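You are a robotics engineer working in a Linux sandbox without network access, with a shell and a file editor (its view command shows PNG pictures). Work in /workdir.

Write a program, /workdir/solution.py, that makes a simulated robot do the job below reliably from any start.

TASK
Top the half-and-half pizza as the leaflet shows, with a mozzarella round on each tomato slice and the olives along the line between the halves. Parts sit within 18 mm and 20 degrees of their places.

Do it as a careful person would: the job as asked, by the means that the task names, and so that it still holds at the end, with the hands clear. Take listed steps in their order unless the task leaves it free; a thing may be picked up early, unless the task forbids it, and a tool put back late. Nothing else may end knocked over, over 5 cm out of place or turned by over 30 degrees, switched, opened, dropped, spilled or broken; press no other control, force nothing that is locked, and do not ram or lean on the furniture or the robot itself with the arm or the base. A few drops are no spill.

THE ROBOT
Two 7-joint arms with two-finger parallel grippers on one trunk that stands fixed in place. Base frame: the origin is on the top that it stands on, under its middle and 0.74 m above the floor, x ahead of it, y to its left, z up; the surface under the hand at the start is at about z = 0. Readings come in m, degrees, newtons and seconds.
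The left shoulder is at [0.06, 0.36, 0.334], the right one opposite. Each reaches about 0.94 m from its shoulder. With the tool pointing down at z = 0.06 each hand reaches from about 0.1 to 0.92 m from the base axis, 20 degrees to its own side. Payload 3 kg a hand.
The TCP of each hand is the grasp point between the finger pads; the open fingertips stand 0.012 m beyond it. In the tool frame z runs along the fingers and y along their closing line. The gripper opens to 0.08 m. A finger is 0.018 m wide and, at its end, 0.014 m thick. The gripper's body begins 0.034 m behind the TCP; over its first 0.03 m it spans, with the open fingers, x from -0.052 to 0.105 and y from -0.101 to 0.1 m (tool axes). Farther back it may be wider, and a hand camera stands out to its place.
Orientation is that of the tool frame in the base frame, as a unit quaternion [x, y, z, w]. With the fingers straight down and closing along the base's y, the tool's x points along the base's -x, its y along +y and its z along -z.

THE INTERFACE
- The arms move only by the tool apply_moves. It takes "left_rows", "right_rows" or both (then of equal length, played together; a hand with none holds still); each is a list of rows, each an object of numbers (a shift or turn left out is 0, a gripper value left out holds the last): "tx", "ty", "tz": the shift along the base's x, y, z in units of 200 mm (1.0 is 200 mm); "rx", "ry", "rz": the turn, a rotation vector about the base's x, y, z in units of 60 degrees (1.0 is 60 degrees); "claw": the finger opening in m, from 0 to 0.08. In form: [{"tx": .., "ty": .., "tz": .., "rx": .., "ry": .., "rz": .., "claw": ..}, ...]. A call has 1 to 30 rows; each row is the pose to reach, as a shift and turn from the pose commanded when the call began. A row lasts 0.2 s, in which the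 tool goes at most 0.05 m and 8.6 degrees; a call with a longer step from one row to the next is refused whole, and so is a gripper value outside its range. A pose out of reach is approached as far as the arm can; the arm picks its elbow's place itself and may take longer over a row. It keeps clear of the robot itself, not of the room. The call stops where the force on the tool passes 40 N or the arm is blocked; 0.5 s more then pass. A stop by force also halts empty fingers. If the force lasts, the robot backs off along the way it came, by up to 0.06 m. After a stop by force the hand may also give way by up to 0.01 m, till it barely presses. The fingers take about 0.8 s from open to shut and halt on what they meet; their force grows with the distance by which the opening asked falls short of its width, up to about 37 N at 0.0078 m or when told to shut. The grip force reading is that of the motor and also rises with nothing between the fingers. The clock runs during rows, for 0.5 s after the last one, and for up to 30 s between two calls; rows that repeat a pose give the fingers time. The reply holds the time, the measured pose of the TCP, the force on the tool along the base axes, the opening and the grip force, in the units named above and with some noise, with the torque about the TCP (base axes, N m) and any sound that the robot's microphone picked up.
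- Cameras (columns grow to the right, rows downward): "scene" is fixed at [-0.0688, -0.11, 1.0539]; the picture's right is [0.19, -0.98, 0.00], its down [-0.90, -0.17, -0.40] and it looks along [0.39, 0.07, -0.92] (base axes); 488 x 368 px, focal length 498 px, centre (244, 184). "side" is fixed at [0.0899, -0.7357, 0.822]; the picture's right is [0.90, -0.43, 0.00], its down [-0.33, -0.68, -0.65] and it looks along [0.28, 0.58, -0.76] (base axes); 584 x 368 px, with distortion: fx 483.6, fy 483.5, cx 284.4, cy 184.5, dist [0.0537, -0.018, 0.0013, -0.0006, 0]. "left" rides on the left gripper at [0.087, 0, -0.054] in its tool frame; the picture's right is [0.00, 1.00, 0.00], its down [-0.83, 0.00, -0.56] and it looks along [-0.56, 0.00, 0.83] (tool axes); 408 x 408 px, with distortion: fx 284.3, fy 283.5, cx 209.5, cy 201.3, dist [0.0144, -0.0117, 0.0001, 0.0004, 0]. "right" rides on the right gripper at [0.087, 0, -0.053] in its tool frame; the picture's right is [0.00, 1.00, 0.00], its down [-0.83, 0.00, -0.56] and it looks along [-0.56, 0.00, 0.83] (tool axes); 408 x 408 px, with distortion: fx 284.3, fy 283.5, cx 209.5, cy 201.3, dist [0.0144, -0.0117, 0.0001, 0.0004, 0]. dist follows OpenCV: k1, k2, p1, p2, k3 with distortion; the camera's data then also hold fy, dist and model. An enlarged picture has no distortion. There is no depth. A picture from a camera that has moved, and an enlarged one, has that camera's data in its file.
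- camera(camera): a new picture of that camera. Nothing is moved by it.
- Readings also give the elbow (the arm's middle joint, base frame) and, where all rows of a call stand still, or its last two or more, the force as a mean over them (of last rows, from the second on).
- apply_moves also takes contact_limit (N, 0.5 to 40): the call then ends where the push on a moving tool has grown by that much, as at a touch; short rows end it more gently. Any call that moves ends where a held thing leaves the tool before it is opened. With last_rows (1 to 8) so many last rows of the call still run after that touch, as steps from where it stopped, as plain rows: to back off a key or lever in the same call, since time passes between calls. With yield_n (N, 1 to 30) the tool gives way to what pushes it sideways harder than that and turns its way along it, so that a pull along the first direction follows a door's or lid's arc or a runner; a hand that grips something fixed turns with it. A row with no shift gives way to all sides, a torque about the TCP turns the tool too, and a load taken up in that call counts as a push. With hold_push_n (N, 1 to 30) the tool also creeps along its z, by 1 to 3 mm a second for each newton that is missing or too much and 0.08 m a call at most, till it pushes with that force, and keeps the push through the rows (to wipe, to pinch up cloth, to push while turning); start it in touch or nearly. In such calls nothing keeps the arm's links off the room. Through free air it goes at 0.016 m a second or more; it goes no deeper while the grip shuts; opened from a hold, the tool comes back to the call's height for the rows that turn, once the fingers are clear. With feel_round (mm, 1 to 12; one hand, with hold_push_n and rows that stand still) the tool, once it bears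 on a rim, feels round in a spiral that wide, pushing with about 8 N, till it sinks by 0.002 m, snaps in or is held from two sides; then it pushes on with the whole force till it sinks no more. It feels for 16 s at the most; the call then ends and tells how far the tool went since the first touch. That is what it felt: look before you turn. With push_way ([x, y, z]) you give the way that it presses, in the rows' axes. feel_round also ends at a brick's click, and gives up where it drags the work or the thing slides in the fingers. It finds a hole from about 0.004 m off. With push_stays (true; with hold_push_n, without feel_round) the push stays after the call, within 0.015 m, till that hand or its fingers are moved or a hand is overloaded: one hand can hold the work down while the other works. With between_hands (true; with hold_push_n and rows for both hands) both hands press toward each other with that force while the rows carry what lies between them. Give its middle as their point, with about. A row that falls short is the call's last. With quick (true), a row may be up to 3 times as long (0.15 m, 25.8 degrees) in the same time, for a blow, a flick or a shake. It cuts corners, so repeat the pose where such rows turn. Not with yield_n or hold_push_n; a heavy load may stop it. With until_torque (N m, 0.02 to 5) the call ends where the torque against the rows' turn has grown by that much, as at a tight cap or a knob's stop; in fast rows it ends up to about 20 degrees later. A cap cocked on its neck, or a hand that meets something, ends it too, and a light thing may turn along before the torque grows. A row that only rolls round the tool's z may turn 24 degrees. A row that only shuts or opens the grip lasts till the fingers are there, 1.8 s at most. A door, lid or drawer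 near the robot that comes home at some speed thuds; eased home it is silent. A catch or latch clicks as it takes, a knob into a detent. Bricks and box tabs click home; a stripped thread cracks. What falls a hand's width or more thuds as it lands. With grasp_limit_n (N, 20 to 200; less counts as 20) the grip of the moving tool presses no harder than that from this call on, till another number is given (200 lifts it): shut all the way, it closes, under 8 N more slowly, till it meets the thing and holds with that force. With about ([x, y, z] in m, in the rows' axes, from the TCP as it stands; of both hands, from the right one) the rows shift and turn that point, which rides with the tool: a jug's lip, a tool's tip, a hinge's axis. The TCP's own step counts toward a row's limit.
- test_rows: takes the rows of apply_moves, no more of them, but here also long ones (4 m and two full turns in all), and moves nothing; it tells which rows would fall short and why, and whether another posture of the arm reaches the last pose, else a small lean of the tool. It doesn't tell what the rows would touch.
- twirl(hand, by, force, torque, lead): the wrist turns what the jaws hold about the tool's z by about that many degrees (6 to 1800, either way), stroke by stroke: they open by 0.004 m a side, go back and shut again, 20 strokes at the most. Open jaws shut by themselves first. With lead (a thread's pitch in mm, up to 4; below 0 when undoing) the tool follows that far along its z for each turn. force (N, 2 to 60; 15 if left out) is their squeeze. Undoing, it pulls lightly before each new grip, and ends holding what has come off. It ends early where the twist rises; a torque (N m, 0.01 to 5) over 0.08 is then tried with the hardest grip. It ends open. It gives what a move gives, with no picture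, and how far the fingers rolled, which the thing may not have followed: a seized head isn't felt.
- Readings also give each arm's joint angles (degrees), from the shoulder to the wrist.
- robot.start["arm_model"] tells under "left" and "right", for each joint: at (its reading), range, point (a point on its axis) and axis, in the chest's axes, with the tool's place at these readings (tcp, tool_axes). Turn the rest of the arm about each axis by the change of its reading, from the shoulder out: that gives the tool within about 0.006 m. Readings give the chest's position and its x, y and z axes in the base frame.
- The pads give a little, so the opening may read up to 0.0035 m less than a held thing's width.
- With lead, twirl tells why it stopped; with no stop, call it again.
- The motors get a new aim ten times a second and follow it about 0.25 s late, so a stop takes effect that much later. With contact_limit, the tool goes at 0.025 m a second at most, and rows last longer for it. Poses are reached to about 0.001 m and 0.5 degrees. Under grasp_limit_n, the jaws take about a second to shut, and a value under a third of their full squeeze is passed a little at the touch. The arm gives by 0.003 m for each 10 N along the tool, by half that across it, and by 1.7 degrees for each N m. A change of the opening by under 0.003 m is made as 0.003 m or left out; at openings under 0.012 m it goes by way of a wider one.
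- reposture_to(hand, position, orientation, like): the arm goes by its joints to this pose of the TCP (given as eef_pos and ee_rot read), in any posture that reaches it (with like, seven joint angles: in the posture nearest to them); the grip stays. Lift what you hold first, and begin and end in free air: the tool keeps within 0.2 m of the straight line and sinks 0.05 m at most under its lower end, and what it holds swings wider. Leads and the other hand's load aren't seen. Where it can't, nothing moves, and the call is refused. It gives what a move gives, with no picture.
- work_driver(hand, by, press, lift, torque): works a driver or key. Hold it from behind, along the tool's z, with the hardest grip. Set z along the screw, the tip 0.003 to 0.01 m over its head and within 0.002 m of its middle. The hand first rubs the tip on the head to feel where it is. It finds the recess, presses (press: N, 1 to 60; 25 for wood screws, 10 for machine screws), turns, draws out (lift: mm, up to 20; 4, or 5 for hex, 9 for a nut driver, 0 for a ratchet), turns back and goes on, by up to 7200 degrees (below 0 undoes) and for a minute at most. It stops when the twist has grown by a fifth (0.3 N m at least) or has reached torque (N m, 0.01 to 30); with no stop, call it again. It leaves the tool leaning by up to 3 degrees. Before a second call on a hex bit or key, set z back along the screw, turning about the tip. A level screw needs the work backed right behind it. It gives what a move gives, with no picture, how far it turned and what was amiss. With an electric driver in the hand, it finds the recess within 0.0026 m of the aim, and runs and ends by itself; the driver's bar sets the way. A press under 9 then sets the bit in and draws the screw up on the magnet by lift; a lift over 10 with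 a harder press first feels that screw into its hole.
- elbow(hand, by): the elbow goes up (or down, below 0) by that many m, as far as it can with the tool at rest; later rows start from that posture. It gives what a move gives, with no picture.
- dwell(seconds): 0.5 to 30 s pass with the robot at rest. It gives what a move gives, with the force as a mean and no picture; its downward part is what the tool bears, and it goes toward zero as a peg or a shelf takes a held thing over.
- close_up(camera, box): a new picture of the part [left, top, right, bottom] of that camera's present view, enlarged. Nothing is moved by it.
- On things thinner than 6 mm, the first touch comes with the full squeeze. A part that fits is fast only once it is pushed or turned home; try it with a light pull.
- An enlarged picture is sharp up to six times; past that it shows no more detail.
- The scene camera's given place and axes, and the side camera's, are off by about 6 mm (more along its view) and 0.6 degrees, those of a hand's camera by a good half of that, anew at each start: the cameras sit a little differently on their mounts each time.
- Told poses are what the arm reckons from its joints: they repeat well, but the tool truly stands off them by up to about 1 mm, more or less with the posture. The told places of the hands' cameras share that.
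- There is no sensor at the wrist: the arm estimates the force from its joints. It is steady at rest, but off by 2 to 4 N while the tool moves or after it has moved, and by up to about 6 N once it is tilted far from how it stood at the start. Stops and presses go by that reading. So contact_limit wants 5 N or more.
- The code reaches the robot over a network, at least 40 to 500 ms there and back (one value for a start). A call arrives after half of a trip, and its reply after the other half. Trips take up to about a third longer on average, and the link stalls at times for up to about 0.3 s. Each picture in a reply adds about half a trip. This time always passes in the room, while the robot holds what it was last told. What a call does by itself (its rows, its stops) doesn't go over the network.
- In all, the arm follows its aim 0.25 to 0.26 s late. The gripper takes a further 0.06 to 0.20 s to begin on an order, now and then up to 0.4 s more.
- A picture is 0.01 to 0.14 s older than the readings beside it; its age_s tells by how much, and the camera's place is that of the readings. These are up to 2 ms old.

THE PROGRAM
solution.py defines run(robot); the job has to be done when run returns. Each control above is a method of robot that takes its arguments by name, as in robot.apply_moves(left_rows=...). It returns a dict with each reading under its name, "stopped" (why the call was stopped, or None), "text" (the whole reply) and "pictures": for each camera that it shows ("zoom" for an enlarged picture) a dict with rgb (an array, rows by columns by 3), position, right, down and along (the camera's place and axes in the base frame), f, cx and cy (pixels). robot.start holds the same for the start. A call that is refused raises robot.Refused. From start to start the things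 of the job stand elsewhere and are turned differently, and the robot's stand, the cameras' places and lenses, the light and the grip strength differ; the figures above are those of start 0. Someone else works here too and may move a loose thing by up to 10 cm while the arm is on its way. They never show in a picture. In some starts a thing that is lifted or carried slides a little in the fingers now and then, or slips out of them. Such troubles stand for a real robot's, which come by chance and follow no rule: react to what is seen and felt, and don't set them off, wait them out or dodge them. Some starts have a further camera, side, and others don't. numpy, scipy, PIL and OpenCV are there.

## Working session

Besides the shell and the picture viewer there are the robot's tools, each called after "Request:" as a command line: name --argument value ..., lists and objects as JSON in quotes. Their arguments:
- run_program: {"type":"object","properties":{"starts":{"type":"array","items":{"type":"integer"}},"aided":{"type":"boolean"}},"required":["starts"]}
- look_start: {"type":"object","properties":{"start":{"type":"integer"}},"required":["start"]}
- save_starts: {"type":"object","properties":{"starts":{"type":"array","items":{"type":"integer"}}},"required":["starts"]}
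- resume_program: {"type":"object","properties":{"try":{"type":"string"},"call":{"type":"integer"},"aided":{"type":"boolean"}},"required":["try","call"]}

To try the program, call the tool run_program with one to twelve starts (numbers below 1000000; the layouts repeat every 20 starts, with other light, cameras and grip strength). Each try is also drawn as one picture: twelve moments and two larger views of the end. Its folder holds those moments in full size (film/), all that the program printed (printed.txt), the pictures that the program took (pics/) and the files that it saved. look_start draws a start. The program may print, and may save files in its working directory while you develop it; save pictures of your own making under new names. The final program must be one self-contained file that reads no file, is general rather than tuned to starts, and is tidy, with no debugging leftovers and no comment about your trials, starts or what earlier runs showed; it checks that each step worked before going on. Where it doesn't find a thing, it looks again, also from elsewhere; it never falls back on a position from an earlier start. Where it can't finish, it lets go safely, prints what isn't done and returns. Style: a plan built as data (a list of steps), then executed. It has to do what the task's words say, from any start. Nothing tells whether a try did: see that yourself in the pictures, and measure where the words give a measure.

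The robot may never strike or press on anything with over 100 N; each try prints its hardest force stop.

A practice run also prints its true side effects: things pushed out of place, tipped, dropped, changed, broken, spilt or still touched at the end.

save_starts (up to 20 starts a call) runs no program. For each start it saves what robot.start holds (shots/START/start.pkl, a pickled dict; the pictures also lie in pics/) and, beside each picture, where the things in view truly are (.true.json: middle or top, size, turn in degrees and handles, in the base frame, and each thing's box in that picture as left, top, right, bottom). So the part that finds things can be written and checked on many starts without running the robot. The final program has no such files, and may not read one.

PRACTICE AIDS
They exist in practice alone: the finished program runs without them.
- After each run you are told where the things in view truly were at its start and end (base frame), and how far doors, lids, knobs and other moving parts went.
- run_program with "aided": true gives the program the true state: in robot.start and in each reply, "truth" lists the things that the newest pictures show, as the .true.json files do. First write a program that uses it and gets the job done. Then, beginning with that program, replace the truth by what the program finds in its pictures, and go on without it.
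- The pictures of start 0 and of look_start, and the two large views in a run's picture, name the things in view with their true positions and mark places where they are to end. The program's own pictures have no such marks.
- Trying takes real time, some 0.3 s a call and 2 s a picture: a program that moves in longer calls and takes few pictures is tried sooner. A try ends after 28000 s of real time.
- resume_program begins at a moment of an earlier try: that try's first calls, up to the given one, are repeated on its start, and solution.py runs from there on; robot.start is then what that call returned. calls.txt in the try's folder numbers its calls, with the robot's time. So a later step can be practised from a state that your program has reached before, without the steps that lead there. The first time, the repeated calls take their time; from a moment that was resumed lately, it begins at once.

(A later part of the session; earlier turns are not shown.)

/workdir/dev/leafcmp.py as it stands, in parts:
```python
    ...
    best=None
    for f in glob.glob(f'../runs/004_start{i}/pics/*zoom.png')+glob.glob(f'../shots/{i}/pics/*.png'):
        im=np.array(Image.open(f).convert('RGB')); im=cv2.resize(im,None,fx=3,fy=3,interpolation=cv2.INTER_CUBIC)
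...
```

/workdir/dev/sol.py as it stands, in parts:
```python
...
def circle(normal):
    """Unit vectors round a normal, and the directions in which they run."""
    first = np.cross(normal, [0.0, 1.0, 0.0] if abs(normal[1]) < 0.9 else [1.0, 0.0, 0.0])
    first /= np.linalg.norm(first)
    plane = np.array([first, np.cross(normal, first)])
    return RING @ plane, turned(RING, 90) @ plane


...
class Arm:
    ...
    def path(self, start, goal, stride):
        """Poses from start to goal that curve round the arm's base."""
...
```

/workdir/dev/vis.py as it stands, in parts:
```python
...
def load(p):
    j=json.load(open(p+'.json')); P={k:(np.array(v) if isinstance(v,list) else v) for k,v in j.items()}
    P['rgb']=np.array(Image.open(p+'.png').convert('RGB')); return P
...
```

```bash
cd /workdir; sed -n 720,1040p solution.py
```

```text
    def grip_force(self):
        """The mean of a few readings; of more if the force is as faint as their noise."""
        forces = []
        while len(forces) < 2 or (len(forces) < 6 and np.mean(forces) < 0.75):
            self.order(self.robot.dwell, seconds=0.5)
            forces.append(self.reading("grip_force"))
        return float(np.mean(forces))

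    def raise_elbow(self):
        """Undo a sideways swing of the elbow."""
        sideways = heading(self.polar(self.pose.position)[1] + 90)
        if abs(sideways @ (self.reading("elbow") - self.shoulder)[:2]) > 0.15:
            self.order(self.robot.elbow, hand=self.side, by=0.2)

    def view(self, picture=None):
        """What the hand camera sees, leaving out the fingers."""
        if picture is None:
            picture = self.robot.camera(camera=self.side)["pictures"][self.side]
            picture = dict(picture, pose=self.pose, opening=self.reading("gripper_width"))
        view = View(picture, self.mount, self.white)
        finger = finger_points(picture["opening"]) * [1.15, 1, 1.05]
        view.hide(picture["pose"].place(finger))
        view.hide(picture["pose"].place(finger * MIRROR))
        return view


# --------------------------------------------------------------- the map

def overlap(a, b):
    """Whether two parts would take up the same room."""
    offset = a.centre - b.centre
    if a.kind is b.kind and gap(a.centre, b.centre) < a.kind.radius / 3:
        return True
    return (np.linalg.norm(offset) < 0.8 * (a.kind.radius + b.kind.radius)
            and all(abs(offset @ part.axis) < (a.kind.height + b.kind.height) / 2 - 0.003 for part in (a, b)))


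def well_in_sight(part, view):
    """Whether a view looks down on nearly all of a part, and not at its edge."""
    sight = (view.eye - part.centre) / np.linalg.norm(view.eye - part.centre)
    return (sight[2] > 0.55 and abs(sight @ part.axis) > 0.25
            and view.shows(outline(part, view.eye)[0]).mean() > 0.85)


def confirms(view, part):
    return well_in_sight(part, view) and outline_score(part, view) > SURE and coloured_like(part, view)


def clearest(parts, merit):
    """Of parts that overlap, only the one with the most merit."""
    kept = []
    for part in sorted(parts, key=merit, reverse=True):
        if not any(overlap(part, other) for other in kept):
            kept.append(part)
    return kept


class World:
    """What is known of the pizza, the trays and the parts."""

    def __init__(self, pizza):
        self.pizza, self.trays, self.parts = pizza, [], []
        self.homes = []  # where the parts lay on the trays

    def place_of(self, step):
        return self.pizza.to_base(step.distance * heading(step.angle))

    def part_at(self, target):
        """The part that lies as a target says, if there is one."""
        for part in self.parts:
            if (part.kind is target.kind and gap(part.centre, target.centre) < PLACE_TOLERANCE
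                    and abs(part.foot - target.foot) < 0.004 and part.tilt < TILT_TOLERANCE):
                return part
        return None

    def part_of(self, step):
        """The part that fulfils a step, if there is one."""
        foot = PIZZA_TOP + (step.on.height if step.on else 0)
        return self.part_at(Part(step.kind, self.place_of(step)).set_on(foot))

    def target_of(self, step):
        """The part as it is to lie; one that goes on another is centred on
        that, and has no target without it."""
        place, foot = self.place_of(step), PIZZA_TOP
        if step.on:
            below = self.part_of(replace(step, kind=step.on, on=None))
            if below is None:
                return None
            place, foot = (place + 3 * below.centre[:2]) / 4, foot + step.on.height
        return Part(step.kind, lifted(place, foot + step.kind.height / 2))

    def placed(self):
        return list(filter(None, map(self.part_of, PLAN)))

    def pending(self):
        return [step for step in PLAN if not self.part_of(step)]

    def at_home(self, part):
        return any(gap(part.centre, home) < 0.004 for home in self.homes)

    def lies_free(self, part):
        """Whether a part lies on a tray, clear of its rim and of other parts."""
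        return (any(self.outside_tray(tray, part.centre) < -part.kind.radius - RIM_HALF for tray in self.trays)
                and all(gap(part.centre, other.centre) > part.kind.radius + other.kind.radius
                        for other in self.parts if other is not part))

    def loose(self, kind):
        """The clearest parts of a kind that have no place yet, as many as are needed."""
        placed = self.placed()
        parts = [part for part in self.parts if part.kind is kind and not part.misses and part not in placed]
        return sorted(parts, key=lambda part: -part.score)[:self.needed(kind)]

    def needed(self, kind):
        return sum(step.kind is kind for step in self.pending())

    def short_of(self, kind):
        """Whether a part of this kind is unaccounted for."""
        return len(self.loose(kind)) < self.needed(kind)

    def on_board(self, part):
        return gap(part.centre, self.pizza.centre) < BOARD_RADIUS

    def on_tray(self, part):
        return any(self.outside_tray(tray, part.centre) < 0 for tray in self.trays)

    def outside_tray(self, tray, points):
        """Distance from the middle of a tray's rim, below zero within it."""
        corner = 0.012
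        beyond = np.abs(tray.from_base(points)) - (TRAY_HALF - corner)
        return np.linalg.norm(np.maximum(beyond, 0), axis=-1) + np.minimum(beyond.max(-1), 0) - corner

    def floor(self, part, others):
        """The height of what a level part would rest on at its place."""
        if not self.on_board(part):
            return TRAY_FLOOR if self.on_tray(part) or len(self.trays) < 2 else 0.0
        on_tomato = part.kind is MOZZARELLA and any(
            other.kind is TOMATO and gap(other.centre, part.centre) < 0.018 for other in others)
        return PIZZA_TOP + (TOMATO.height if on_tomato else 0)

    def parts_in(self, view):
        """The parts that a view shows: level ones anywhere, known ones where they were."""
        centre, half = view.field
        found = []
        for kind in KINDS:
            scans = [(TRAY_FLOOR, centre, half)]
            if gap(centre, self.pizza.centre) < half + SAUCE_RADIUS:
                heights = (0, TOMATO.height) if kind is MOZZARELLA else (0,)
                scans += [(PIZZA_TOP + height, self.pizza.centre, BOARD_RADIUS) for height in heights]
            for foot, *square in scans:
                for part in find_parts(view, kind, foot, *square):
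                    if part.score < SURE / 2:
                        continue
                    step_down = foot - self.floor(part, self.parts + found)
                    if 0.001 < abs(step_down) < 0.005:
                        part = fit_part(Part(kind, view.on_ray(part.centre, part.centre[2] - step_down)), [view])
                    if abs(step_down) < 0.005 and self.room(part.centre[None]) > -0.02:
                        found.append(part)
        placed = self.placed()
        trust = {fit_part(part, [view]): 0.3 if part in placed else 0.05
                 for part in self.parts if well_in_sight(part, view)}
        return clearest([part for part in found + list(trust) if confirms(view, part)],
                        lambda part: part.score + trust.get(part, 0))

    def update(self, view):
        """Take in what a view shows; parts that stay missing are forgotten."""
        seen = [part for part in self.parts_in(view) if not any(
            overlap(part, known) and known.kind is not part.kind and known.score > part.score and not known.misses
            for known in self.parts)]
        unseen = [part for part in self.parts if not any(overlap(part, other) for other in seen)]
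        for part in unseen:
            part.misses += bool(well_in_sight(part, view))
        self.parts = seen + [part for part in unseen if part.misses < 4]
        return seen

    def take_in_strays(self, kind, views):
        """Measure, by several views, parts of a kind that may lie on other things or lean on them."""
        loose = self.loose(kind)
        settled = [part for part in self.parts if part not in loose and not part.misses]
        strays = []
        for view in views:
            spots = [spot for spot in oval_spots(view, kind) if all(
                gap(view.on_ray(spot, part.top - part.kind.dome), part.centre) > 0.005
                for part in strays + [other for other in settled if abs(other.kind.radius - kind.radius) < 0.004])]
            for spot in spots[:5]:
                part = fit_stray(kind, spot, view, views)
                level = fit_part(Part(kind, part.centre).set_on(self.floor(part, settled)), views)
                if fit_of(level, views) > fit_of(part, views) - 0.03:
                    part = level
                witnesses = 3 if part.tilt > 35 and not self.on_board(part) else 2  # a tray's corner looks like that
                if (sum(confirms(other, part) for other in views) >= witnesses
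                        and part.foot > -0.005 and self.room(part.centre[None]) > -0.02
                        and not any(overlap(part, other) for other in settled if other.score > part.score - 0.1)):
                    strays.append(part)
        strays = clearest(strays, lambda part: fit_of(part, views))
        self.parts = strays + [part for part in self.parts if not any(
            overlap(part, stray) or (part in loose and gap(part.centre, stray.centre) < kind.radius)
            for stray in strays)]

    def crowding(self, spot, moving, margin):
        """The parts within a margin of one that is to be moved, or of its
        target, nearest first; for a part that bears another, that other."""
        def apart(part):
            return gap(part.centre, spot.centre) - part.kind.radius - spot.kind.radius

        others = [part for part in self.parts if part is not moving]
        near = sorted((part for part in others if apart(part) < margin and part.top > spot.foot + 0.002), key=apart)
        return [max((other for other in others if gap(other.centre, part.centre) < part.kind.radius),
                    key=lambda other: other.top) for part in near]

    def vacancy(self, part):
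        """The part as it would lie at the freest place of the tray on its side."""
        def merit(home):
            same_side = (home[1] > self.pizza.centre[1]) == (part.centre[1] > self.pizza.centre[1])
            return same_side, min(gap(home, other.centre) for other in self.parts)

        return Part(part.kind, max(self.homes, key=merit)).set_on(TRAY_FLOOR)

    def clearance(self, points, but=None):
        """The least level distance from points to what reaches up to them."""
        height = points[:, 2] - 0.001
        radius = gap(points, self.pizza.centre)
        crust = np.sqrt(np.maximum(0, CRUST_TUBE ** 2 - (height - CRUST_MIDDLE) ** 2))
        obstacles = [(np.abs(radius - CRUST_RADIUS) - crust, CRUST_MIDDLE + CRUST_TUBE),
                     (radius - CRUST_RADIUS, PIZZA_TOP), (radius - BOARD_RADIUS, BOARD_TOP)]
        obstacles += [(np.abs(self.outside_tray(tray, points)) - RIM_HALF, RIM_TOP) for tray in self.trays]
        obstacles += [(gap(points, part.centre) - part.kind.radius, part.top)
                      for part in self.parts if part is not but]
        return min([self.room(points)] + [distance[height < top].min(initial=1.0) for distance, top in obstacles])

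    def room(self, points):
        """The least distance from points to the leaflet, which leans back
        behind the pizza, and to the ends of the counter."""
        ahead, aside = (points[:, :2] - self.pizza.centre).T
        leaflet = np.maximum(0.165 + 0.55 * points[:, 2] - ahead, np.abs(aside) - 0.24)
        return min(leaflet.min(), 0.68 - np.abs(aside).max())


# ------------------------------------------------------------- the work

TILTS = (0, 15, 25, 30, 35, 40)
AMPLE = 0.006        # more clearance than this is no better
FINGER_ROOM = 0.004  # between each open finger and the part
TIP_GAP = 0.0015     # between the fingertips and what the part lies on
FAINT = 0.1          # grip forces in N: less than this is noise,
PRESSING = 0.25      # this tells of a part between the pads,
FIRM = 0.4           # and this carries it safely
CARRY_STRIDE = 0.015
ATTEMPTS, ROUNDS = 8, 4


def grip_pose(part, yaw, tilt, hold=PAD):
    """The pose that has a part's middle at this point of the tool, as far as the tips allow."""
    pose = Pose(part.centre, yaw, tilt)
    pose = replace(pose, position=part.centre - pose.rotation.apply(hold))
    return pose.with_tips(max(pose.position[2] - pose.tip_depth, part.foot + TIP_GAP))


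def cost_of(option):
    return option[0]


def alike(a, b):
    return gap(a.position, b.position) < 0.015 and abs(a.yaw - b.yaw) + abs(a.tilt - b.tilt) < 18


def hand_points(pose, kind):
    finger = finger_points(2 * (kind.radius + FINGER_ROOM))
    return pose.place(np.vstack([finger, finger * MIRROR, HAND_POINTS]))


class Cook:
    def __init__(self, robot):
        self.robot = robot
        self.left, self.right = self.arms = Arm(robot, "left"), Arm(robot, "right")
        self.world = None
        self.tried = []  # the grips used for the present step; another try prefers others

    # Getting about.

    def arms_for(self, point):
        """Both arms, first the one on whose side of the pizza a point lies."""
        return self.arms if point[1] > self.world.pizza.centre[1] else self.arms[::-1]

    def viewpoint(self, arm, point, height, turn=0, tilt=25):
        """A pose in easy reach from which the hand camera looks at a point."""
        distance, direction = arm.polar(point)
        return Pose(lifted(arm.from_polar(np.clip(distance, 0.3, 0.72), direction), height), direction + turn, tilt)

    def resting_pose(self, arm):
        beside = self.world.pizza.centre + [-0.03, np.copysign(TRAY_OFFSET + 0.02, arm.shoulder[1])]
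        return self.viewpoint(arm, beside, 0.22)

    def rest(self, arms):
        """Bring hands up beside the pizza, first the one that makes room."""
        def outward(arm):
            return np.sign(arm.shoulder[1]) * (self.resting_pose(arm).position - arm.pose.position)[1]

        for arm in sorted(arms, key=outward, reverse=True):
            goal = self.resting_pose(arm)
            if arm.pose.position[2] > goal.position[2] + 0.01:
                arm.travel(arm.pose.over(goal.position))
            if np.linalg.norm(arm.pose.position - goal.position) > 0.01:
                arm.travel(goal)

    def clear_way(self, arm):
        self.rest([other for other in self.arms if other is not arm])

    def can_go(self, arm, goal, *further):
        """Whether the arm can travel to a pose, and on through further ones."""
        poses = arm.trace(arm.route(arm.pose, goal) + list(further))
        return all(self.world.room(hand_points(pose, TOMATO)) > 0 for pose in poses) and arm.can_follow(poses)

    def visit(self, arm, pose):
        """Look from a pose if the arm can get there; gives the view or None."""
        self.clear_way(arm)
        if not self.can_go(arm, pose):
            return None
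        arm.travel(pose)
        return arm.view()
```

Request:
run_program --starts '[1000,1001,1002,1003,1004,1005,1006,1007,1008,1009]'

```text
start 1000: the program ran to its end; ended at 965 s after 619 calls; force stops 0; side effects: none; picture: runs/031_start1000/film.png
truly, at the start (base frame, m): calabresa slice middle [0.241, 0.284, 0.009], turned -168.0 degrees; calabresa slice middle [0.306, 0.288, 0.009], turned -107.0 degrees; calabresa slice middle [0.366, 0.29, 0.009], turned -92.0 degrees; calabresa slice middle [0.43, 0.295, 0.009], turned -121.0 degrees; mushroom cap middle [0.27, 0.187, 0.012], turned -157.0 degrees; mushroom cap middle [0.342, 0.189, 0.012], turned 16.0 degrees; mushroom cap middle [0.409, 0.192, 0.012], turned 34.0 degrees; tomato slice middle [0.329, -0.437, 0.009], turned 135.0 degrees; tomato slice middle [0.39, -0.433, 0.009], turned -159.0 degrees; tomato slice middle [0.45, -0.433, 0.009], turned -82.0 degrees; tomato slice middle [0.513, -0.434, 0.009], turned -109.0 degrees; mozzarella round middle [0.328, -0.375, 0.01], turned -68.0 degrees; mozzarella round middle [0.391, -0.375, 0.01], turned -149.0 degrees; mozzarella round middle [0.452, -0.375, 0.01], turned 73.0 degrees; mozzarella round middle [0.515, -0.374, 0.01], turned 2.0 degrees; black olive middle [0.358, -0.321, 0.014], turned -131.0 degrees
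truly, at the end (base frame, m): calabresa slice middle [0.3, -0.043, 0.026], turned -174.0 degrees; calabresa slice middle [0.349, -0.003, 0.026], turned -142.0 degrees; calabresa slice middle [0.413, -0.004, 0.026], turned -174.0 degrees; calabresa slice middle [0.461, -0.046, 0.026], turned -96.0 degrees; mushroom cap middle [0.339, -0.062, 0.029], turned -133.0 degrees; mushroom cap middle [0.38, -0.041, 0.029], turned -36.0 degrees; mushroom cap middle [0.42, -0.063, 0.029], turned 60.0 degrees; tomato slice middle [0.301, -0.135, 0.026], turned 104.0 degrees; tomato slice middle [0.349, -0.176, 0.026], turned -159.0 degrees; tomato slice middle [0.411, -0.176, 0.026], turned -37.0 degrees; tomato slice middle [0.46, -0.137, 0.026], turned -65.0 degrees; mozzarella round middle [0.3, -0.135, 0.037], turned -21.0 degrees; mozzarella round middle [0.349, -0.176, 0.037], turned -114.0 degrees; mozzarella round middle [0.411, -0.176, 0.037], turned 104.0 degrees; mozzarella round middle [0.46, -0.137, 0.037], turned 33.0 degrees; black olive middle [0.283, -0.089, 0.032], turned -73.0 degrees

start 1001: the program ran to its end; ended at 1172 s after 687 calls; force stops 0; side effects: none; picture: runs/031_start1001/film.png
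truly, at the start (base frame, m): calabresa slice middle [0.252, 0.383, 0.009], turned -179.0 degrees; calabresa slice middle [0.316, 0.374, 0.009], turned -119.0 degrees; calabresa slice middle [0.375, 0.364, 0.009], turned -103.0 degrees; calabresa slice middle [0.439, 0.357, 0.009], turned -132.0 degrees; mushroom cap middle [0.261, 0.282, 0.012], turned -169.0 degrees; mushroom cap middle [0.332, 0.27, 0.012], turned 4.0 degrees; mushroom cap middle [0.398, 0.26, 0.012], turned 22.0 degrees; tomato slice middle [0.265, -0.377, 0.009], turned 139.0 degrees; tomato slice middle [0.326, -0.37, 0.009], turned -155.0 degrees; tomato slice middle [0.385, -0.365, 0.009], turned -78.0 degrees; tomato slice middle [0.449, -0.362, 0.009], turned -105.0 degrees; mozzarella round middle [0.26, -0.316, 0.01], turned -64.0 degrees; mozzarella round middle [0.323, -0.312, 0.01], turned -145.0 degrees; mozzarella round middle [0.384, -0.307, 0.01], turned 77.0 degrees; mozzarella round middle [0.446, -0.302, 0.01], turned 6.0 degrees; black olive middle [0.286, -0.26, 0.014], turned -127.0 degrees
truly, at the end (base frame, m): calabresa slice middle [0.25, 0.057, 0.026], turned 121.0 degrees; calabresa slice middle [0.299, 0.098, 0.026], turned -170.0 degrees; calabresa slice middle [0.362, 0.096, 0.026], turned 160.0 degrees; calabresa slice middle [0.411, 0.056, 0.026], turned -117.0 degrees; mushroom cap middle [0.29, 0.038, 0.029], turned -162.0 degrees; mushroom cap middle [0.33, 0.06, 0.029], turned 20.0 degrees; mushroom cap middle [0.37, 0.038, 0.029], turned 28.0 degrees; tomato slice middle [0.249, -0.036, 0.026], turned 108.0 degrees; tomato slice middle [0.297, -0.077, 0.026], turned -63.0 degrees; tomato slice middle [0.361, -0.077, 0.026], turned 55.0 degrees;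 tomato slice middle [0.409, -0.036, 0.026], turned -76.0 degrees; mozzarella round middle [0.249, -0.037, 0.037], turned -17.0 degrees; mozzarella round middle [0.298, -0.078, 0.037], turned -106.0 degrees; mozzarella round middle [0.361, -0.079, 0.037], turned 111.0 degrees; mozzarella round middle [0.409, -0.037, 0.037], turned 41.0 degrees; black olive middle [0.232, 0.011, 0.032], turned -91.0 degrees

start 1002: the program ran to its end; ended at 929 s after 644 calls; force stops 0; side effects: none; picture: runs/031_start1002/film.png
truly, at the start (base frame, m): calabresa slice middle [0.301, 0.384, 0.009], turned -169.0 degrees; calabresa slice middle [0.366, 0.386, 0.009], turned -109.0 degrees; calabresa slice middle [0.426, 0.387, 0.009], turned -93.0 degrees; calabresa slice middle [0.49, 0.391, 0.009], turned -122.0 degrees; mushroom cap middle [0.328, 0.286, 0.012], turned -158.0 degrees; mushroom cap middle [0.4, 0.286, 0.012], turned 15.0 degrees; mushroom cap middle [0.467, 0.288, 0.012], turned 32.0 degrees; tomato slice middle [0.274, -0.365, 0.009], turned 130.0 degrees; tomato slice middle [0.336, -0.367, 0.009], turned -164.0 degrees; tomato slice middle [0.395, -0.371, 0.009], turned -87.0 degrees; tomato slice middle [0.458, -0.377, 0.009], turned -113.0 degrees; mozzarella round middle [0.278, -0.303, 0.01], turned -72.0 degrees; mozzarella round middle [0.341, -0.309, 0.01], turned -154.0 degrees; mozzarella round middle [0.402, -0.314, 0.01], turned 69.0 degrees; mozzarella round middle [0.464, -0.318, 0.01], turned -3.0 degrees; black olive middle [0.313, -0.252, 0.014], turned -135.0 degrees
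truly, at the end (base frame, m): calabresa slice middle [0.3, 0.056, 0.026], turned 163.0 degrees; calabresa slice middle [0.348, 0.097, 0.026], turned -166.0 degrees; calabresa slice middle [0.412, 0.098, 0.026], turned 166.0 degrees; calabresa slice middle [0.46, 0.056, 0.026], turned -114.0 degrees; mushroom cap middle [0.339, 0.038, 0.029], turned -157.0 degrees; mushroom cap middle [0.381, 0.058, 0.029], turned -52.0 degrees; mushroom cap middle [0.42, 0.038, 0.029], turned 31.0 degrees; tomato slice middle [0.302, -0.036, 0.026], turned 100.0 degrees; tomato slice middle [0.349, -0.076, 0.026], turned -162.0 degrees; tomato slice middle [0.412, -0.076, 0.026], turned -36.0 degrees; tomato slice middle [0.462, -0.037, 0.026], turned -87.0 degrees; mozzarella round middle [0.302, -0.036, 0.037], turned -33.0 degrees; mozzarella round middle [0.35, -0.076, 0.037], turned -119.0 degrees; mozzarella round middle [0.412, -0.075, 0.037], turned 100.0 degrees; mozzarella round middle [0.462, -0.036, 0.037], turned 31.0 degrees; black olive middle [0.284, 0.01, 0.032], turned -95.0 degrees

start 1003: the program ran to its end; ended at 833 s after 612 calls; force stops 0; side effects: none; picture: runs/031_start1003/film.png
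truly, at the start (base frame, m): calabresa slice middle [0.255, 0.565, 0.009], turned -173.0 degrees; calabresa slice middle [0.32, 0.563, 0.009], turned -112.0 degrees; calabresa slice middle [0.379, 0.561, 0.009], turned -97.0 degrees; calabresa slice middle [0.444, 0.56, 0.009], turned -126.0 degrees; mushroom cap middle [0.275, 0.466, 0.012], turned -162.0 degrees; mushroom cap middle [0.347, 0.462, 0.012], turned 11.0 degrees; mushroom cap middle [0.414, 0.459, 0.012], turned 29.0 degrees; tomato slice middle [0.191, -0.182, 0.009], turned 149.0 degrees; tomato slice middle [0.25, -0.164, 0.009], turned -145.0 degrees; tomato slice middle [0.307, -0.149, 0.009], turned -68.0 degrees; tomato slice middle [0.369, -0.135, 0.009], turned -94.0 degrees; mozzarella round middle [0.175, -0.123, 0.01], turned -53.0 degrees; mozzarella round middle [0.236, -0.108, 0.01], turned -135.0 degrees; mozzarella round middle [0.295, -0.092, 0.01], turned 87.0 degrees; mozzarella round middle [0.356, -0.076, 0.01], turned 16.0 degrees; black olive middle [0.191, -0.063, 0.014], turned -117.0 degrees
truly, at the end (base frame, m): calabresa slice middle [0.299, 0.258, 0.026], turned 143.0 degrees; calabresa slice middle [0.348, 0.299, 0.026], turned 163.0 degrees; calabresa slice middle [0.41, 0.298, 0.026], turned 136.0 degrees; calabresa slice middle [0.46, 0.257, 0.026], turned -143.0 degrees; mushroom cap middle [0.34, 0.24, 0.029], turned 158.0 degrees; mushroom cap middle [0.38, 0.261, 0.029], turned -7.0 degrees; mushroom cap middle [0.42, 0.24, 0.029], turned 5.0 degrees; tomato slice middle [0.299, 0.166, 0.026], turned 112.0 degrees; tomato slice middle [0.347, 0.124, 0.026], turned -136.0 degrees; tomato slice middle [0.412, 0.124, 0.026], turned -20.0 degrees; tomato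 slice middle [0.46, 0.167, 0.026], turned -163.0 degrees; mozzarella round middle [0.3, 0.165, 0.037], turned -32.0 degrees; mozzarella round middle [0.348, 0.124, 0.037], turned -130.0 degrees; mozzarella round middle [0.411, 0.124, 0.037], turned 93.0 degrees; mozzarella round middle [0.46, 0.165, 0.037], turned 26.0 degrees; black olive middle [0.284, 0.21, 0.032], turned -24.0 degrees

start 1004: the program ran to its end; ended at 963 s after 610 calls; force stops 0; side effects: none; picture: runs/031_start1004/film.png
truly, at the start (base frame, m): calabresa slice middle [0.237, 0.55, 0.009], turned -147.0 degrees; calabresa slice middle [0.296, 0.577, 0.009], turned -86.0 degrees; calabresa slice middle [0.351, 0.601, 0.009], turned -71.0 degrees; calabresa slice middle [0.409, 0.629, 0.009], turned -100.0 degrees; mushroom cap middle [0.299, 0.471, 0.012], turned -136.0 degrees; mushroom cap middle [0.366, 0.498, 0.012], turned 37.0 degrees; mushroom cap middle [0.427, 0.525, 0.012], turned 55.0 degrees; tomato slice middle [0.167, -0.166, 0.009], turned 143.0 degrees; tomato slice middle [0.227, -0.154, 0.009], turned -151.0 degrees; tomato slice middle [0.285, -0.145, 0.009], turned -75.0 degrees; tomato slice middle [0.349, -0.138, 0.009], turned -101.0 degrees; mozzarella round middle [0.157, -0.104, 0.01], turned -60.0 degrees; mozzarella round middle [0.219, -0.096, 0.01], turned -141.0 degrees; mozzarella round middle [0.28, -0.088, 0.01], turned 81.0 degrees; mozzarella round middle [0.342, -0.079, 0.01], turned 10.0 degrees; black olive middle [0.18, -0.047, 0.014], turned -123.0 degrees
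truly, at the end (base frame, m): calabresa slice middle [0.301, 0.256, 0.026], turned 143.0 degrees; calabresa slice middle [0.349, 0.297, 0.026], turned -176.0 degrees; calabresa slice middle [0.413, 0.297, 0.026], turned -40.0 degrees; calabresa slice middle [0.462, 0.255, 0.026], turned -142.0 degrees; mushroom cap middle [0.34, 0.238, 0.029], turned -180.0 degrees; mushroom cap middle [0.38, 0.258, 0.029], turned -69.0 degrees; mushroom cap middle [0.421, 0.237, 0.029], turned 32.0 degrees; tomato slice middle [0.298, 0.163, 0.026], turned 102.0 degrees; tomato slice middle [0.346, 0.123, 0.026], turned -148.0 degrees; tomato slice middle [0.41, 0.123, 0.026], turned -24.0 degrees; tomato slice middle [0.458, 0.164, 0.026], turned -156.0 degrees; mozzarella round middle [0.298, 0.164, 0.037], turned -63.0 degrees; mozzarella round middle [0.347, 0.123, 0.037], turned -141.0 degrees; mozzarella round middle [0.409, 0.123, 0.037], turned 84.0 degrees; mozzarella round middle [0.458, 0.164, 0.037], turned 24.0 degrees; black olive middle [0.281, 0.211, 0.032], turned 141.0 degrees

start 1005: the program ran to its end; ended at 1019 s after 629 calls; force stops 0; side effects: none; picture: runs/031_start1005/film.png
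truly, at the start (base frame, m): calabresa slice middle [0.252, 0.482, 0.009], turned -177.0 degrees; calabresa slice middle [0.316, 0.475, 0.009], turned -116.0 degrees; calabresa slice middle [0.375, 0.468, 0.009], turned -101.0 degrees; calabresa slice middle [0.44, 0.463, 0.009], turned -130.0 degrees; mushroom cap middle [0.265, 0.382, 0.012], turned -166.0 degrees; mushroom cap middle [0.337, 0.372, 0.012], turned 7.0 degrees; mushroom cap middle [0.403, 0.365, 0.012], turned 24.0 degrees; tomato slice middle [0.179, -0.241, 0.009], turned 133.0 degrees; tomato slice middle [0.241, -0.24, 0.009], turned -161.0 degrees; tomato slice middle [0.3, -0.24, 0.009], turned -84.0 degrees; tomato slice middle [0.363, -0.244, 0.009], turned -110.0 degrees; mozzarella round middle [0.179, -0.179, 0.01], turned -69.0 degrees; mozzarella round middle [0.242, -0.181, 0.01], turned -151.0 degrees; mozzarella round middle [0.304, -0.183, 0.01], turned 72.0 degrees; mozzarella round middle [0.366, -0.184, 0.01], turned 1.0 degrees; black olive middle [0.211, -0.126, 0.014], turned -132.0 degrees
truly, at the end (base frame, m): calabresa slice middle [0.3, 0.157, 0.026], turned 130.0 degrees; calabresa slice middle [0.349, 0.197, 0.026], turned 175.0 degrees; calabresa slice middle [0.412, 0.198, 0.026], turned 145.0 degrees; calabresa slice middle [0.46, 0.157, 0.026], turned -133.0 degrees; mushroom cap middle [0.339, 0.139, 0.029], turned 180.0 degrees; mushroom cap middle [0.38, 0.159, 0.029], turned -78.0 degrees; mushroom cap middle [0.42, 0.138, 0.029], turned 17.0 degrees; tomato slice middle [0.299, 0.065, 0.026], turned 109.0 degrees; tomato slice middle [0.347, 0.024, 0.026], turned -151.0 degrees; tomato slice middle [0.41, 0.023, 0.026], turned -38.0 degrees; tomato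 slice middle [0.459, 0.064, 0.026], turned -179.0 degrees; mozzarella round middle [0.299, 0.065, 0.037], turned -45.0 degrees; mozzarella round middle [0.348, 0.024, 0.037], turned -139.0 degrees; mozzarella round middle [0.411, 0.024, 0.037], turned 83.0 degrees; mozzarella round middle [0.459, 0.064, 0.037], turned 17.0 degrees; black olive middle [0.283, 0.111, 0.032], turned -126.0 degrees

start 1006: the program ran to its end; ended at 841 s after 623 calls; force stops 0; side effects: none; picture: runs/031_start1006/film.png
truly, at the start (base frame, m): calabresa slice middle [0.314, 0.514, 0.009], turned 173.0 degrees; calabresa slice middle [0.376, 0.496, 0.009], turned -127.0 degrees; calabresa slice middle [0.433, 0.478, 0.009], turned -111.0 degrees; calabresa slice middle [0.496, 0.462, 0.009], turned -140.0 degrees; mushroom cap middle [0.309, 0.413, 0.012], turned -176.0 degrees; mushroom cap middle [0.378, 0.391, 0.012], turned -3.0 degrees; mushroom cap middle [0.442, 0.372, 0.012], turned 14.0 degrees; tomato slice middle [0.177, -0.255, 0.009], turned 137.0 degrees; tomato slice middle [0.239, -0.25, 0.009], turned -157.0 degrees; tomato slice middle [0.298, -0.247, 0.009], turned -80.0 degrees; tomato slice middle [0.361, -0.246, 0.009], turned -107.0 degrees; mozzarella round middle [0.174, -0.193, 0.01], turned -66.0 degrees; mozzarella round middle [0.237, -0.191, 0.01], turned -147.0 degrees; mozzarella round middle [0.298, -0.189, 0.01], turned 75.0 degrees; mozzarella round middle [0.361, -0.186, 0.01], turned 4.0 degrees; black olive middle [0.203, -0.138, 0.014], turned -129.0 degrees
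truly, at the end (base frame, m): calabresa slice middle [0.301, 0.16, 0.026], turned 127.0 degrees; calabresa slice middle [0.351, 0.2, 0.026], turned 156.0 degrees; calabresa slice middle [0.415, 0.199, 0.026], turned 142.0 degrees; calabresa slice middle [0.462, 0.157, 0.026], turned -140.0 degrees; mushroom cap middle [0.342, 0.14, 0.029], turned 158.0 degrees; mushroom cap middle [0.381, 0.161, 0.029], turned -11.0 degrees; mushroom cap middle [0.422, 0.141, 0.029], turned 1.0 degrees; tomato slice middle [0.302, 0.067, 0.026], turned 117.0 degrees; tomato slice middle [0.35, 0.026, 0.026], turned -135.0 degrees; tomato slice middle [0.412, 0.025, 0.026], turned -23.0 degrees; tomato slice middle [0.462, 0.066, 0.026], turned -166.0 degrees; mozzarella round middle [0.302, 0.066, 0.037], turned -45.0 degrees; mozzarella round middle [0.351, 0.026, 0.037], turned -138.0 degrees; mozzarella round middle [0.413, 0.024, 0.037], turned 87.0 degrees; mozzarella round middle [0.463, 0.065, 0.037], turned 21.0 degrees; black olive middle [0.284, 0.113, 0.032], turned -32.0 degrees

start 1007: the program ran to its end; ended at 1042 s after 600 calls; force stops 0; side effects: none; picture: runs/031_start1007/film.png
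truly, at the start (base frame, m): calabresa slice middle [0.251, 0.346, 0.009], turned -159.0 degrees; calabresa slice middle [0.314, 0.359, 0.009], turned -99.0 degrees; calabresa slice middle [0.373, 0.37, 0.009], turned -84.0 degrees; calabresa slice middle [0.436, 0.385, 0.009], turned -113.0 degrees; mushroom cap middle [0.294, 0.255, 0.012], turned -149.0 degrees; mushroom cap middle [0.365, 0.267, 0.012], turned 24.0 degrees; mushroom cap middle [0.43, 0.28, 0.012], turned 42.0 degrees; tomato slice middle [0.312, -0.373, 0.009], turned 146.0 degrees; tomato slice middle [0.372, -0.358, 0.009], turned -148.0 degrees; tomato slice middle [0.429, -0.346, 0.009], turned -71.0 degrees; tomato slice middle [0.492, -0.335, 0.009], turned -97.0 degrees; mozzarella round middle [0.299, -0.313, 0.01], turned -56.0 degrees; mozzarella round middle [0.36, -0.301, 0.01], turned -138.0 degrees; mozzarella round middle [0.421, -0.289, 0.01], turned 84.0 degrees; mozzarella round middle [0.482, -0.276, 0.01], turned 13.0 degrees; black olive middle [0.318, -0.254, 0.014], turned -120.0 degrees
truly, at the end (base frame, m): calabresa slice middle [0.3, 0.057, 0.026], turned -177.0 degrees; calabresa slice middle [0.348, 0.097, 0.026], turned -146.0 degrees; calabresa slice middle [0.412, 0.097, 0.026], turned -177.0 degrees; calabresa slice middle [0.46, 0.057, 0.026], turned -104.0 degrees; mushroom cap middle [0.34, 0.037, 0.029], turned -134.0 degrees; mushroom cap middle [0.38, 0.06, 0.029], turned 43.0 degrees; mushroom cap middle [0.42, 0.038, 0.029], turned 42.0 degrees; tomato slice middle [0.298, -0.037, 0.026], turned 117.0 degrees; tomato slice middle [0.347, -0.078, 0.026], turned -73.0 degrees; tomato slice middle [0.411, -0.078, 0.026], turned 45.0 degrees;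 tomato slice middle [0.458, -0.037, 0.026], turned -86.0 degrees; mozzarella round middle [0.298, -0.039, 0.037], turned -14.0 degrees; mozzarella round middle [0.348, -0.079, 0.037], turned -105.0 degrees; mozzarella round middle [0.411, -0.078, 0.037], turned 112.0 degrees; mozzarella round middle [0.459, -0.036, 0.037], turned 39.0 degrees; black olive middle [0.283, 0.01, 0.032], turned -112.0 degrees

start 1008: the program ran to its end; ended at 832 s after 606 calls; force stops 0; side effects: none; picture: runs/031_start1008/film.png
truly, at the start (base frame, m): calabresa slice middle [0.229, 0.267, 0.009], turned -156.0 degrees; calabresa slice middle [0.292, 0.284, 0.009], turned -95.0 degrees; calabresa slice middle [0.35, 0.298, 0.009], turned -80.0 degrees; calabresa slice middle [0.412, 0.317, 0.009], turned -109.0 degrees; mushroom cap middle [0.277, 0.178, 0.012], turned -145.0 degrees; mushroom cap middle [0.348, 0.195, 0.012], turned 28.0 degrees; mushroom cap middle [0.412, 0.212, 0.012], turned 45.0 degrees; tomato slice middle [0.322, -0.47, 0.009], turned 144.0 degrees; tomato slice middle [0.382, -0.458, 0.009], turned -150.0 degrees; tomato slice middle [0.44, -0.448, 0.009], turned -73.0 degrees; tomato slice middle [0.503, -0.439, 0.009], turned -100.0 degrees; mozzarella round middle [0.311, -0.409, 0.01], turned -59.0 degrees; mozzarella round middle [0.373, -0.4, 0.01], turned -140.0 degrees; mozzarella round middle [0.434, -0.39, 0.01], turned 82.0 degrees; mozzarella round middle [0.495, -0.38, 0.01], turned 11.0 degrees; black olive middle [0.333, -0.351, 0.014], turned -122.0 degrees
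truly, at the end (base frame, m): calabresa slice middle [0.301, -0.042, 0.026], turned 173.0 degrees; calabresa slice middle [0.349, -0.002, 0.026], turned -129.0 degrees; calabresa slice middle [0.412, -0.002, 0.026], turned -154.0 degrees; calabresa slice middle [0.462, -0.044, 0.026], turned -88.0 degrees; mushroom cap middle [0.34, -0.062, 0.029], turned -122.0 degrees; mushroom cap middle [0.381, -0.04, 0.029], turned -24.0 degrees; mushroom cap middle [0.42, -0.062, 0.029], turned 54.0 degrees; tomato slice middle [0.3, -0.134, 0.026], turned 105.0 degrees; tomato slice middle [0.348, -0.175, 0.026], turned -56.0 degrees; tomato slice middle [0.412, -0.175, 0.026], turned 58.0 degrees; tomato slice middle [0.46, -0.135, 0.026], turned -74.0 degrees; mozzarella round middle [0.301, -0.134, 0.037], turned -4.0 degrees; mozzarella round middle [0.348, -0.174, 0.037], turned -100.0 degrees; mozzarella round middle [0.41, -0.174, 0.037], turned 114.0 degrees; mozzarella round middle [0.46, -0.135, 0.037], turned 43.0 degrees; black olive middle [0.284, -0.088, 0.032], turned -53.0 degrees

start 1009: the program ran to its end; ended at 1155 s after 647 calls; force stops 0; side effects: none; picture: runs/031_start1009/film.png
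truly, at the start (base frame, m): calabresa slice middle [0.231, 0.282, 0.009], turned -169.0 degrees; calabresa slice middle [0.296, 0.285, 0.009], turned -108.0 degrees; calabresa slice middle [0.355, 0.286, 0.009], turned -93.0 degrees; calabresa slice middle [0.42, 0.291, 0.009], turned -122.0 degrees; mushroom cap middle [0.258, 0.185, 0.012], turned -158.0 degrees; mushroom cap middle [0.33, 0.185, 0.012], turned 15.0 degrees; mushroom cap middle [0.397, 0.188, 0.012], turned 33.0 degrees; tomato slice middle [0.307, -0.509, 0.009], turned 156.0 degrees; tomato slice middle [0.364, -0.484, 0.009], turned -138.0 degrees; tomato slice middle [0.418, -0.462, 0.009], turned -62.0 degrees; tomato slice middle [0.478, -0.441, 0.009], turned -88.0 degrees; mozzarella round middle [0.284, -0.451, 0.01], turned -47.0 degrees; mozzarella round middle [0.343, -0.429, 0.01], turned -128.0 degrees; mozzarella round middle [0.4, -0.407, 0.01], turned 94.0 degrees; mozzarella round middle [0.459, -0.385, 0.01], turned 23.0 degrees; black olive middle [0.294, -0.39, 0.014], turned -110.0 degrees
truly, at the end (base frame, m): calabresa slice middle [0.299, -0.044, 0.026], turned 157.0 degrees; calabresa slice middle [0.349, -0.002, 0.026], turned -142.0 degrees; calabresa slice middle [0.412, -0.003, 0.026], turned -175.0 degrees; calabresa slice middle [0.461, -0.045, 0.026], turned -96.0 degrees; mushroom cap middle [0.341, -0.062, 0.029], turned -133.0 degrees; mushroom cap middle [0.381, -0.041, 0.029], turned -34.0 degrees; mushroom cap middle [0.422, -0.062, 0.029], turned 51.0 degrees; tomato slice middle [0.299, -0.135, 0.026], turned -166.0 degrees; tomato slice middle [0.347, -0.178, 0.026], turned -64.0 degrees; tomato slice middle [0.41, -0.177, 0.026], turned 47.0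 degrees; tomato slice middle [0.459, -0.137, 0.026], turned -93.0 degrees; mozzarella round middle [0.3, -0.135, 0.037], turned 19.0 degrees; mozzarella round middle [0.348, -0.177, 0.037], turned -81.0 degrees; mozzarella round middle [0.411, -0.177, 0.037], turned 130.0 degrees; mozzarella round middle [0.459, -0.137, 0.037], turned 56.0 degrees; black olive middle [0.283, -0.09, 0.032], turned -152.0 degrees
```

```bash
cd /workdir; for d in runs/031_*; do echo "== $d"; cat $d/printed.txt; ls $d/film | tr '\n' ' '; echo; ls $d/pics | tail -4 | tr '\n' ' '; echo; done; ls runs/031_start1000; head -c 300 solution.py
```

```text
== runs/031_start1000
00_0s.png 01_29s.png 02_71s.png 03_123s.png 04_176s.png 05_244s.png 06_304s.png 07_423s.png 08_580s.png 09_717s.png 10_840s.png 11_965s.png 
665_left.json 665_left.png 671_right.json 671_right.png 
== runs/031_start1001
00_0s.png 01_29s.png 02_86s.png 03_136s.png 04_195s.png 05_270s.png 06_426s.png 07_588s.png 08_727s.png 09_855s.png 10_1055s.png 11_1172s.png 
736_left.json 736_left.png 742_right.json 742_right.png 
== runs/031_start1002
00_0s.png 01_29s.png 02_71s.png 03_122s.png 04_174s.png 05_240s.png 06_300s.png 07_415s.png 08_574s.png 09_709s.png 10_831s.png 11_929s.png 
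689_right.json 689_right.png 696_left.json 696_left.png 
== runs/031_start1003
00_0s.png 01_35s.png 02_67s.png 03_106s.png 04_149s.png 05_208s.png 06_260s.png 07_360s.png 08_495s.png 09_645s.png 10_716s.png 11_833s.png 
659_right.json 659_right.png 663_left.json 663_left.png 
== runs/031_start1004
00_0s.png 01_38s.png 02_87s.png 03_124s.png 04_176s.png 05_247s.png 06_308s.png 07_424s.png 08_584s.png 09_722s.png 10_843s.png 11_963s.png 
659_right.json 659_right.png 663_left.json 663_left.png 
== runs/031_start1005
00_0s.png 01_28s.png 02_73s.png 03_126s.png 04_178s.png 05_244s.png 06_339s.png 07_475s.png 08_654s.png 09_767s.png 10_901s.png 11_1019s.png 
676_left.json 676_left.png 682_right.json 682_right.png 
== runs/031_start1006
00_0s.png 01_40s.png 02_63s.png 03_114s.png 04_158s.png 05_201s.png 06_282s.png 07_351s.png 08_487s.png 09_666s.png 10_742s.png 11_841s.png 
668_left.json 668_left.png 673_right.json 673_right.png 
== runs/031_start1007
00_0s.png 01_28s.png 02_73s.png 03_120s.png 04_168s.png 05_237s.png 06_369s.png 07_513s.png 08_666s.png 09_784s.png 10_916s.png 11_1042s.png 
648_left.json 648_left.png 654_right.json 654_right.png 
== runs/031_start1008
00_0s.png 01_29s.png 02_57s.png 03_106s.png 04_150s.png 05_210s.png 06_261s.png 07_362s.png 08_495s.png 09_645s.png 10_716s.png 11_832s.png 
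650_right.json 650_right.png 656_left.json 656_left.png 
== runs/031_start1009
00_0s.png 01_30s.png 02_86s.png 03_136s.png 04_193s.png 05_267s.png 06_410s.png 07_570s.png 08_708s.png 09_831s.png 10_1029s.png 11_1155s.png 
696_right.json 696_right.png 703_left.json 703_left.png 
calls.txt
film
film.png
pics
printed.txt
solution.py
"""Top the half-and-half pizza as its leaflet shows.

The scene camera finds the pizza roughly; the hand cameras, after calibrating
themselves on the toppings, keep a map of the pizza, the trays and every part.
PLAN lists the leaflet's steps. Each is a gentle pick and place that is checked
by grip f
```

View /workdir/runs/031_start1000/film.png

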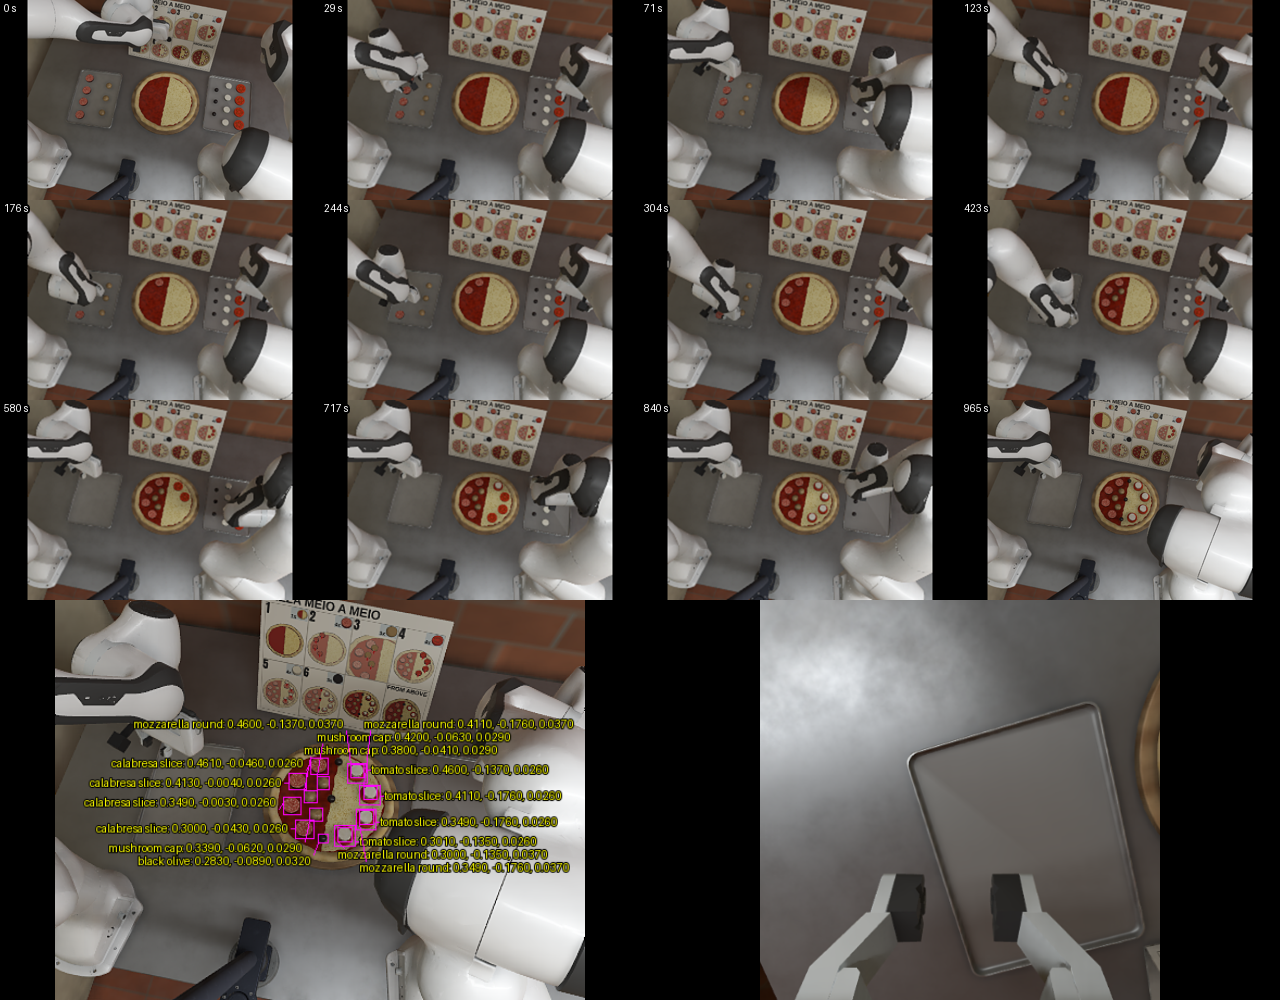

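```bash
cd /workdir; for d in runs/031_*; do cmp solution.py $d/solution.py; done; ls runs/031_start1000/pics | tail -16; cat runs/031_start1000/pics/671_right.json; echo; tail -25 runs/031_start1000/calls.txt | cut -c1-200; python3 -c "
from PIL import Image
print(Image.open('runs/031_start1000/film/11_965s.png').size)"
```

```text
613_right.json
613_right.png
630_right.json
630_right.png
636_right.json
636_right.png
638_right.json
638_right.png
655_right.json
655_right.png
659_right.json
659_right.png
665_left.json
665_left.png
671_right.json
671_right.png
{"position": [0.4278, -0.121, 0.2162], "right": [-0.5422, 0.8403, -0.005], "down": [0.8292, 0.536, 0.1586], "along": [0.1359, 0.0819, -0.9873], "f": 284.3, "cx": 209.5, "cy": 201.3, "fy": 283.5, "dist": [0.0144, -0.0117, 0.0001, 0.0004, 0], "model": "radial", "age_s": 0.099}
595 918.7 s apply_moves
596 923.3 s apply_moves
597 924.5 s dwell
598 925.8 s dwell
599 928.8 s apply_moves
600 930.0 s apply_moves
601 931.8 s apply_moves
602 932.0 s camera
603 933.5 s test_rows
604 935.5 s apply_moves
605 935.8 s camera
606 941.3 s apply_moves
607 942.5 s apply_moves
608 942.8 s test_rows
609 944.0 s apply_moves
610 946.9 s apply_moves
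611 947.2 s camera
612 951.5 s apply_moves
613 952.7 s apply_moves
614 953.0 s test_rows
615 954.1 s apply_moves
616 957.9 s apply_moves
617 958.2 s camera
618 963.7 s apply_moves
619 964.9 s apply_moves
(640, 400)
```

```bash
mkdir -p /workdir/dev/check && cd /workdir/dev/check && cat > endcheck.py <<'EOF'
"""Rectify each try's last picture of the pizza and measure the olives against the leaflet's places."""
import sys, glob, json, os, cv2, numpy as np
from PIL import Image
def project(cam, p):
    ax=np.array([cam[k] for k in ("right","down","along")]); l=(p-np.array(cam["position"]))@ax.T
    x,y=l[...,0]/l[...,2],l[...,1]/l[...,2]; k1,k2,p1,p2,k3=cam.get("dist",[0]*5); r2=x*x+y*y
    b=1+r2*(k1+r2*(k2+r2*k3))
    return np.stack([cam["cx"]+cam["f"]*(x*b+2*p1*x*y+p2*(r2+2*x*x)), cam["cy"]+cam.get("fy",cam["f"])*(y*b+2*p2*x*y+p1*(r2+2*y*y))],-1)-0.5
run=sys.argv[1]; centres=eval(sys.argv[2]); tiles=[]
for s,c in centres.items():
    d=f"/workdir/runs/{run}_start{s}"
    pics=sorted(glob.glob(d+"/pics/*.png"),key=lambda f:int(os.path.basename(f).split("_")[0]))[-6:]
    cams=[json.load(open(f[:-4]+".json")) for f in pics]
    best=max(range(len(pics)),key=lambda i:cams[i]["position"][2]+1e-4*i)
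    cam=cams[best]; im=np.array(Image.open(pics[best]).convert("RGB"))
    st=np.arange(0.15,-0.15,-0.001); X,Y=np.meshgrid(c[0]+st,c[1]+st,indexing="ij")
    P=np.stack([X,Y,np.full_like(X,0.032)],-1)
    t=cv2.remap(im,np.float32(project(cam,P)),None,cv2.INTER_LINEAR)
    g=cv2.GaussianBlur(t.max(-1).astype(np.float32),(0,0),5); out=[]
    vis=cv2.remap(np.ones(im.shape[:2],np.float32),np.float32(project(cam,P)),None,cv2.INTER_LINEAR)
    g[cv2.erode(vis,np.ones((9,9)))<0.99]=999
    t=np.clip(t*(200/np.percentile(t,97)),0,255).astype(np.uint8).copy()
    for dx in (0.097,0,-0.097):
        r=int(round(150-dx*1000)); w=g[r-20:r+21,130:171]; i,j=np.unravel_index(w.argmin(),w.shape)
        out.append(round(float(np.hypot(i-20,j-20)),1)); cv2.circle(t,(150,r),18,(0,255,255),1,cv2.LINE_AA)
    cv2.putText(t,str(s),(4,16),0,0.55,(255,255,0),2); tiles.append(t)
    print(s,os.path.basename(pics[best]),"olive offsets mm (far, middle, near; uncorrected camera):",out)
while len(tiles)%5: tiles.append(np.zeros_like(tiles[0]))
Image.fromarray(np.vstack([np.hstack(tiles[i:i+5]) for i in range(0,len(tiles),5)])).save(f"end_{run}.png")
EOF
python3 endcheck.py 031 "{1000:(0.38,-0.09),1001:(0.33,0.01),1002:(0.38,0.01),1003:(0.38,0.21),1004:(0.38,0.21),1005:(0.38,0.11),1006:(0.38,0.11),1007:(0.38,0.01),1008:(0.38,-0.09),1009:(0.38,-0.09)}"
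python3 - <<'EOF'
import glob
from PIL import Image
fs=[sorted(glob.glob(d+"/film/11_*.png"))[0] for d in sorted(glob.glob("/workdir/runs/031_*"))]
W=Image.new("RGB",(4*400,3*300))
for k,f in enumerate(fs):
    W.paste(Image.open(f).convert("RGB").crop((53,0,587,400)).resize((400,300)),(400*(k%4),300*(k//4)))
W.save("/workdir/dev/check/last_031.png")
EOF
```

```text
1000 659_right.png olive offsets mm (far, middle, near; uncorrected camera): [17.0, 4.0, 7.1]
1001 730_right.png olive offsets mm (far, middle, near; uncorrected camera): [5.0, 4.1, 3.0]
1002 689_right.png olive offsets mm (far, middle, near; uncorrected camera): [1.4, 1.0, 2.2]
1003 659_right.png olive offsets mm (far, middle, near; uncorrected camera): [9.2, 9.8, 8.6]
1004 659_right.png olive offsets mm (far, middle, near; uncorrected camera): [8.9, 9.4, 10.0]
1005 669_right.png olive offsets mm (far, middle, near; uncorrected camera): [4.5, 2.8, 1.4]
1006 662_right.png olive offsets mm (far, middle, near; uncorrected camera): [2.2, 5.8, 8.2]
1007 641_right.png olive offsets mm (far, middle, near; uncorrected camera): [9.2, 6.3, 9.2]
1008 650_right.png olive offsets mm (far, middle, near; uncorrected camera): [4.0, 2.2, 3.6]
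1009 696_right.png olive offsets mm (far, middle, near; uncorrected camera): [28.3, 4.2, 4.2]
```

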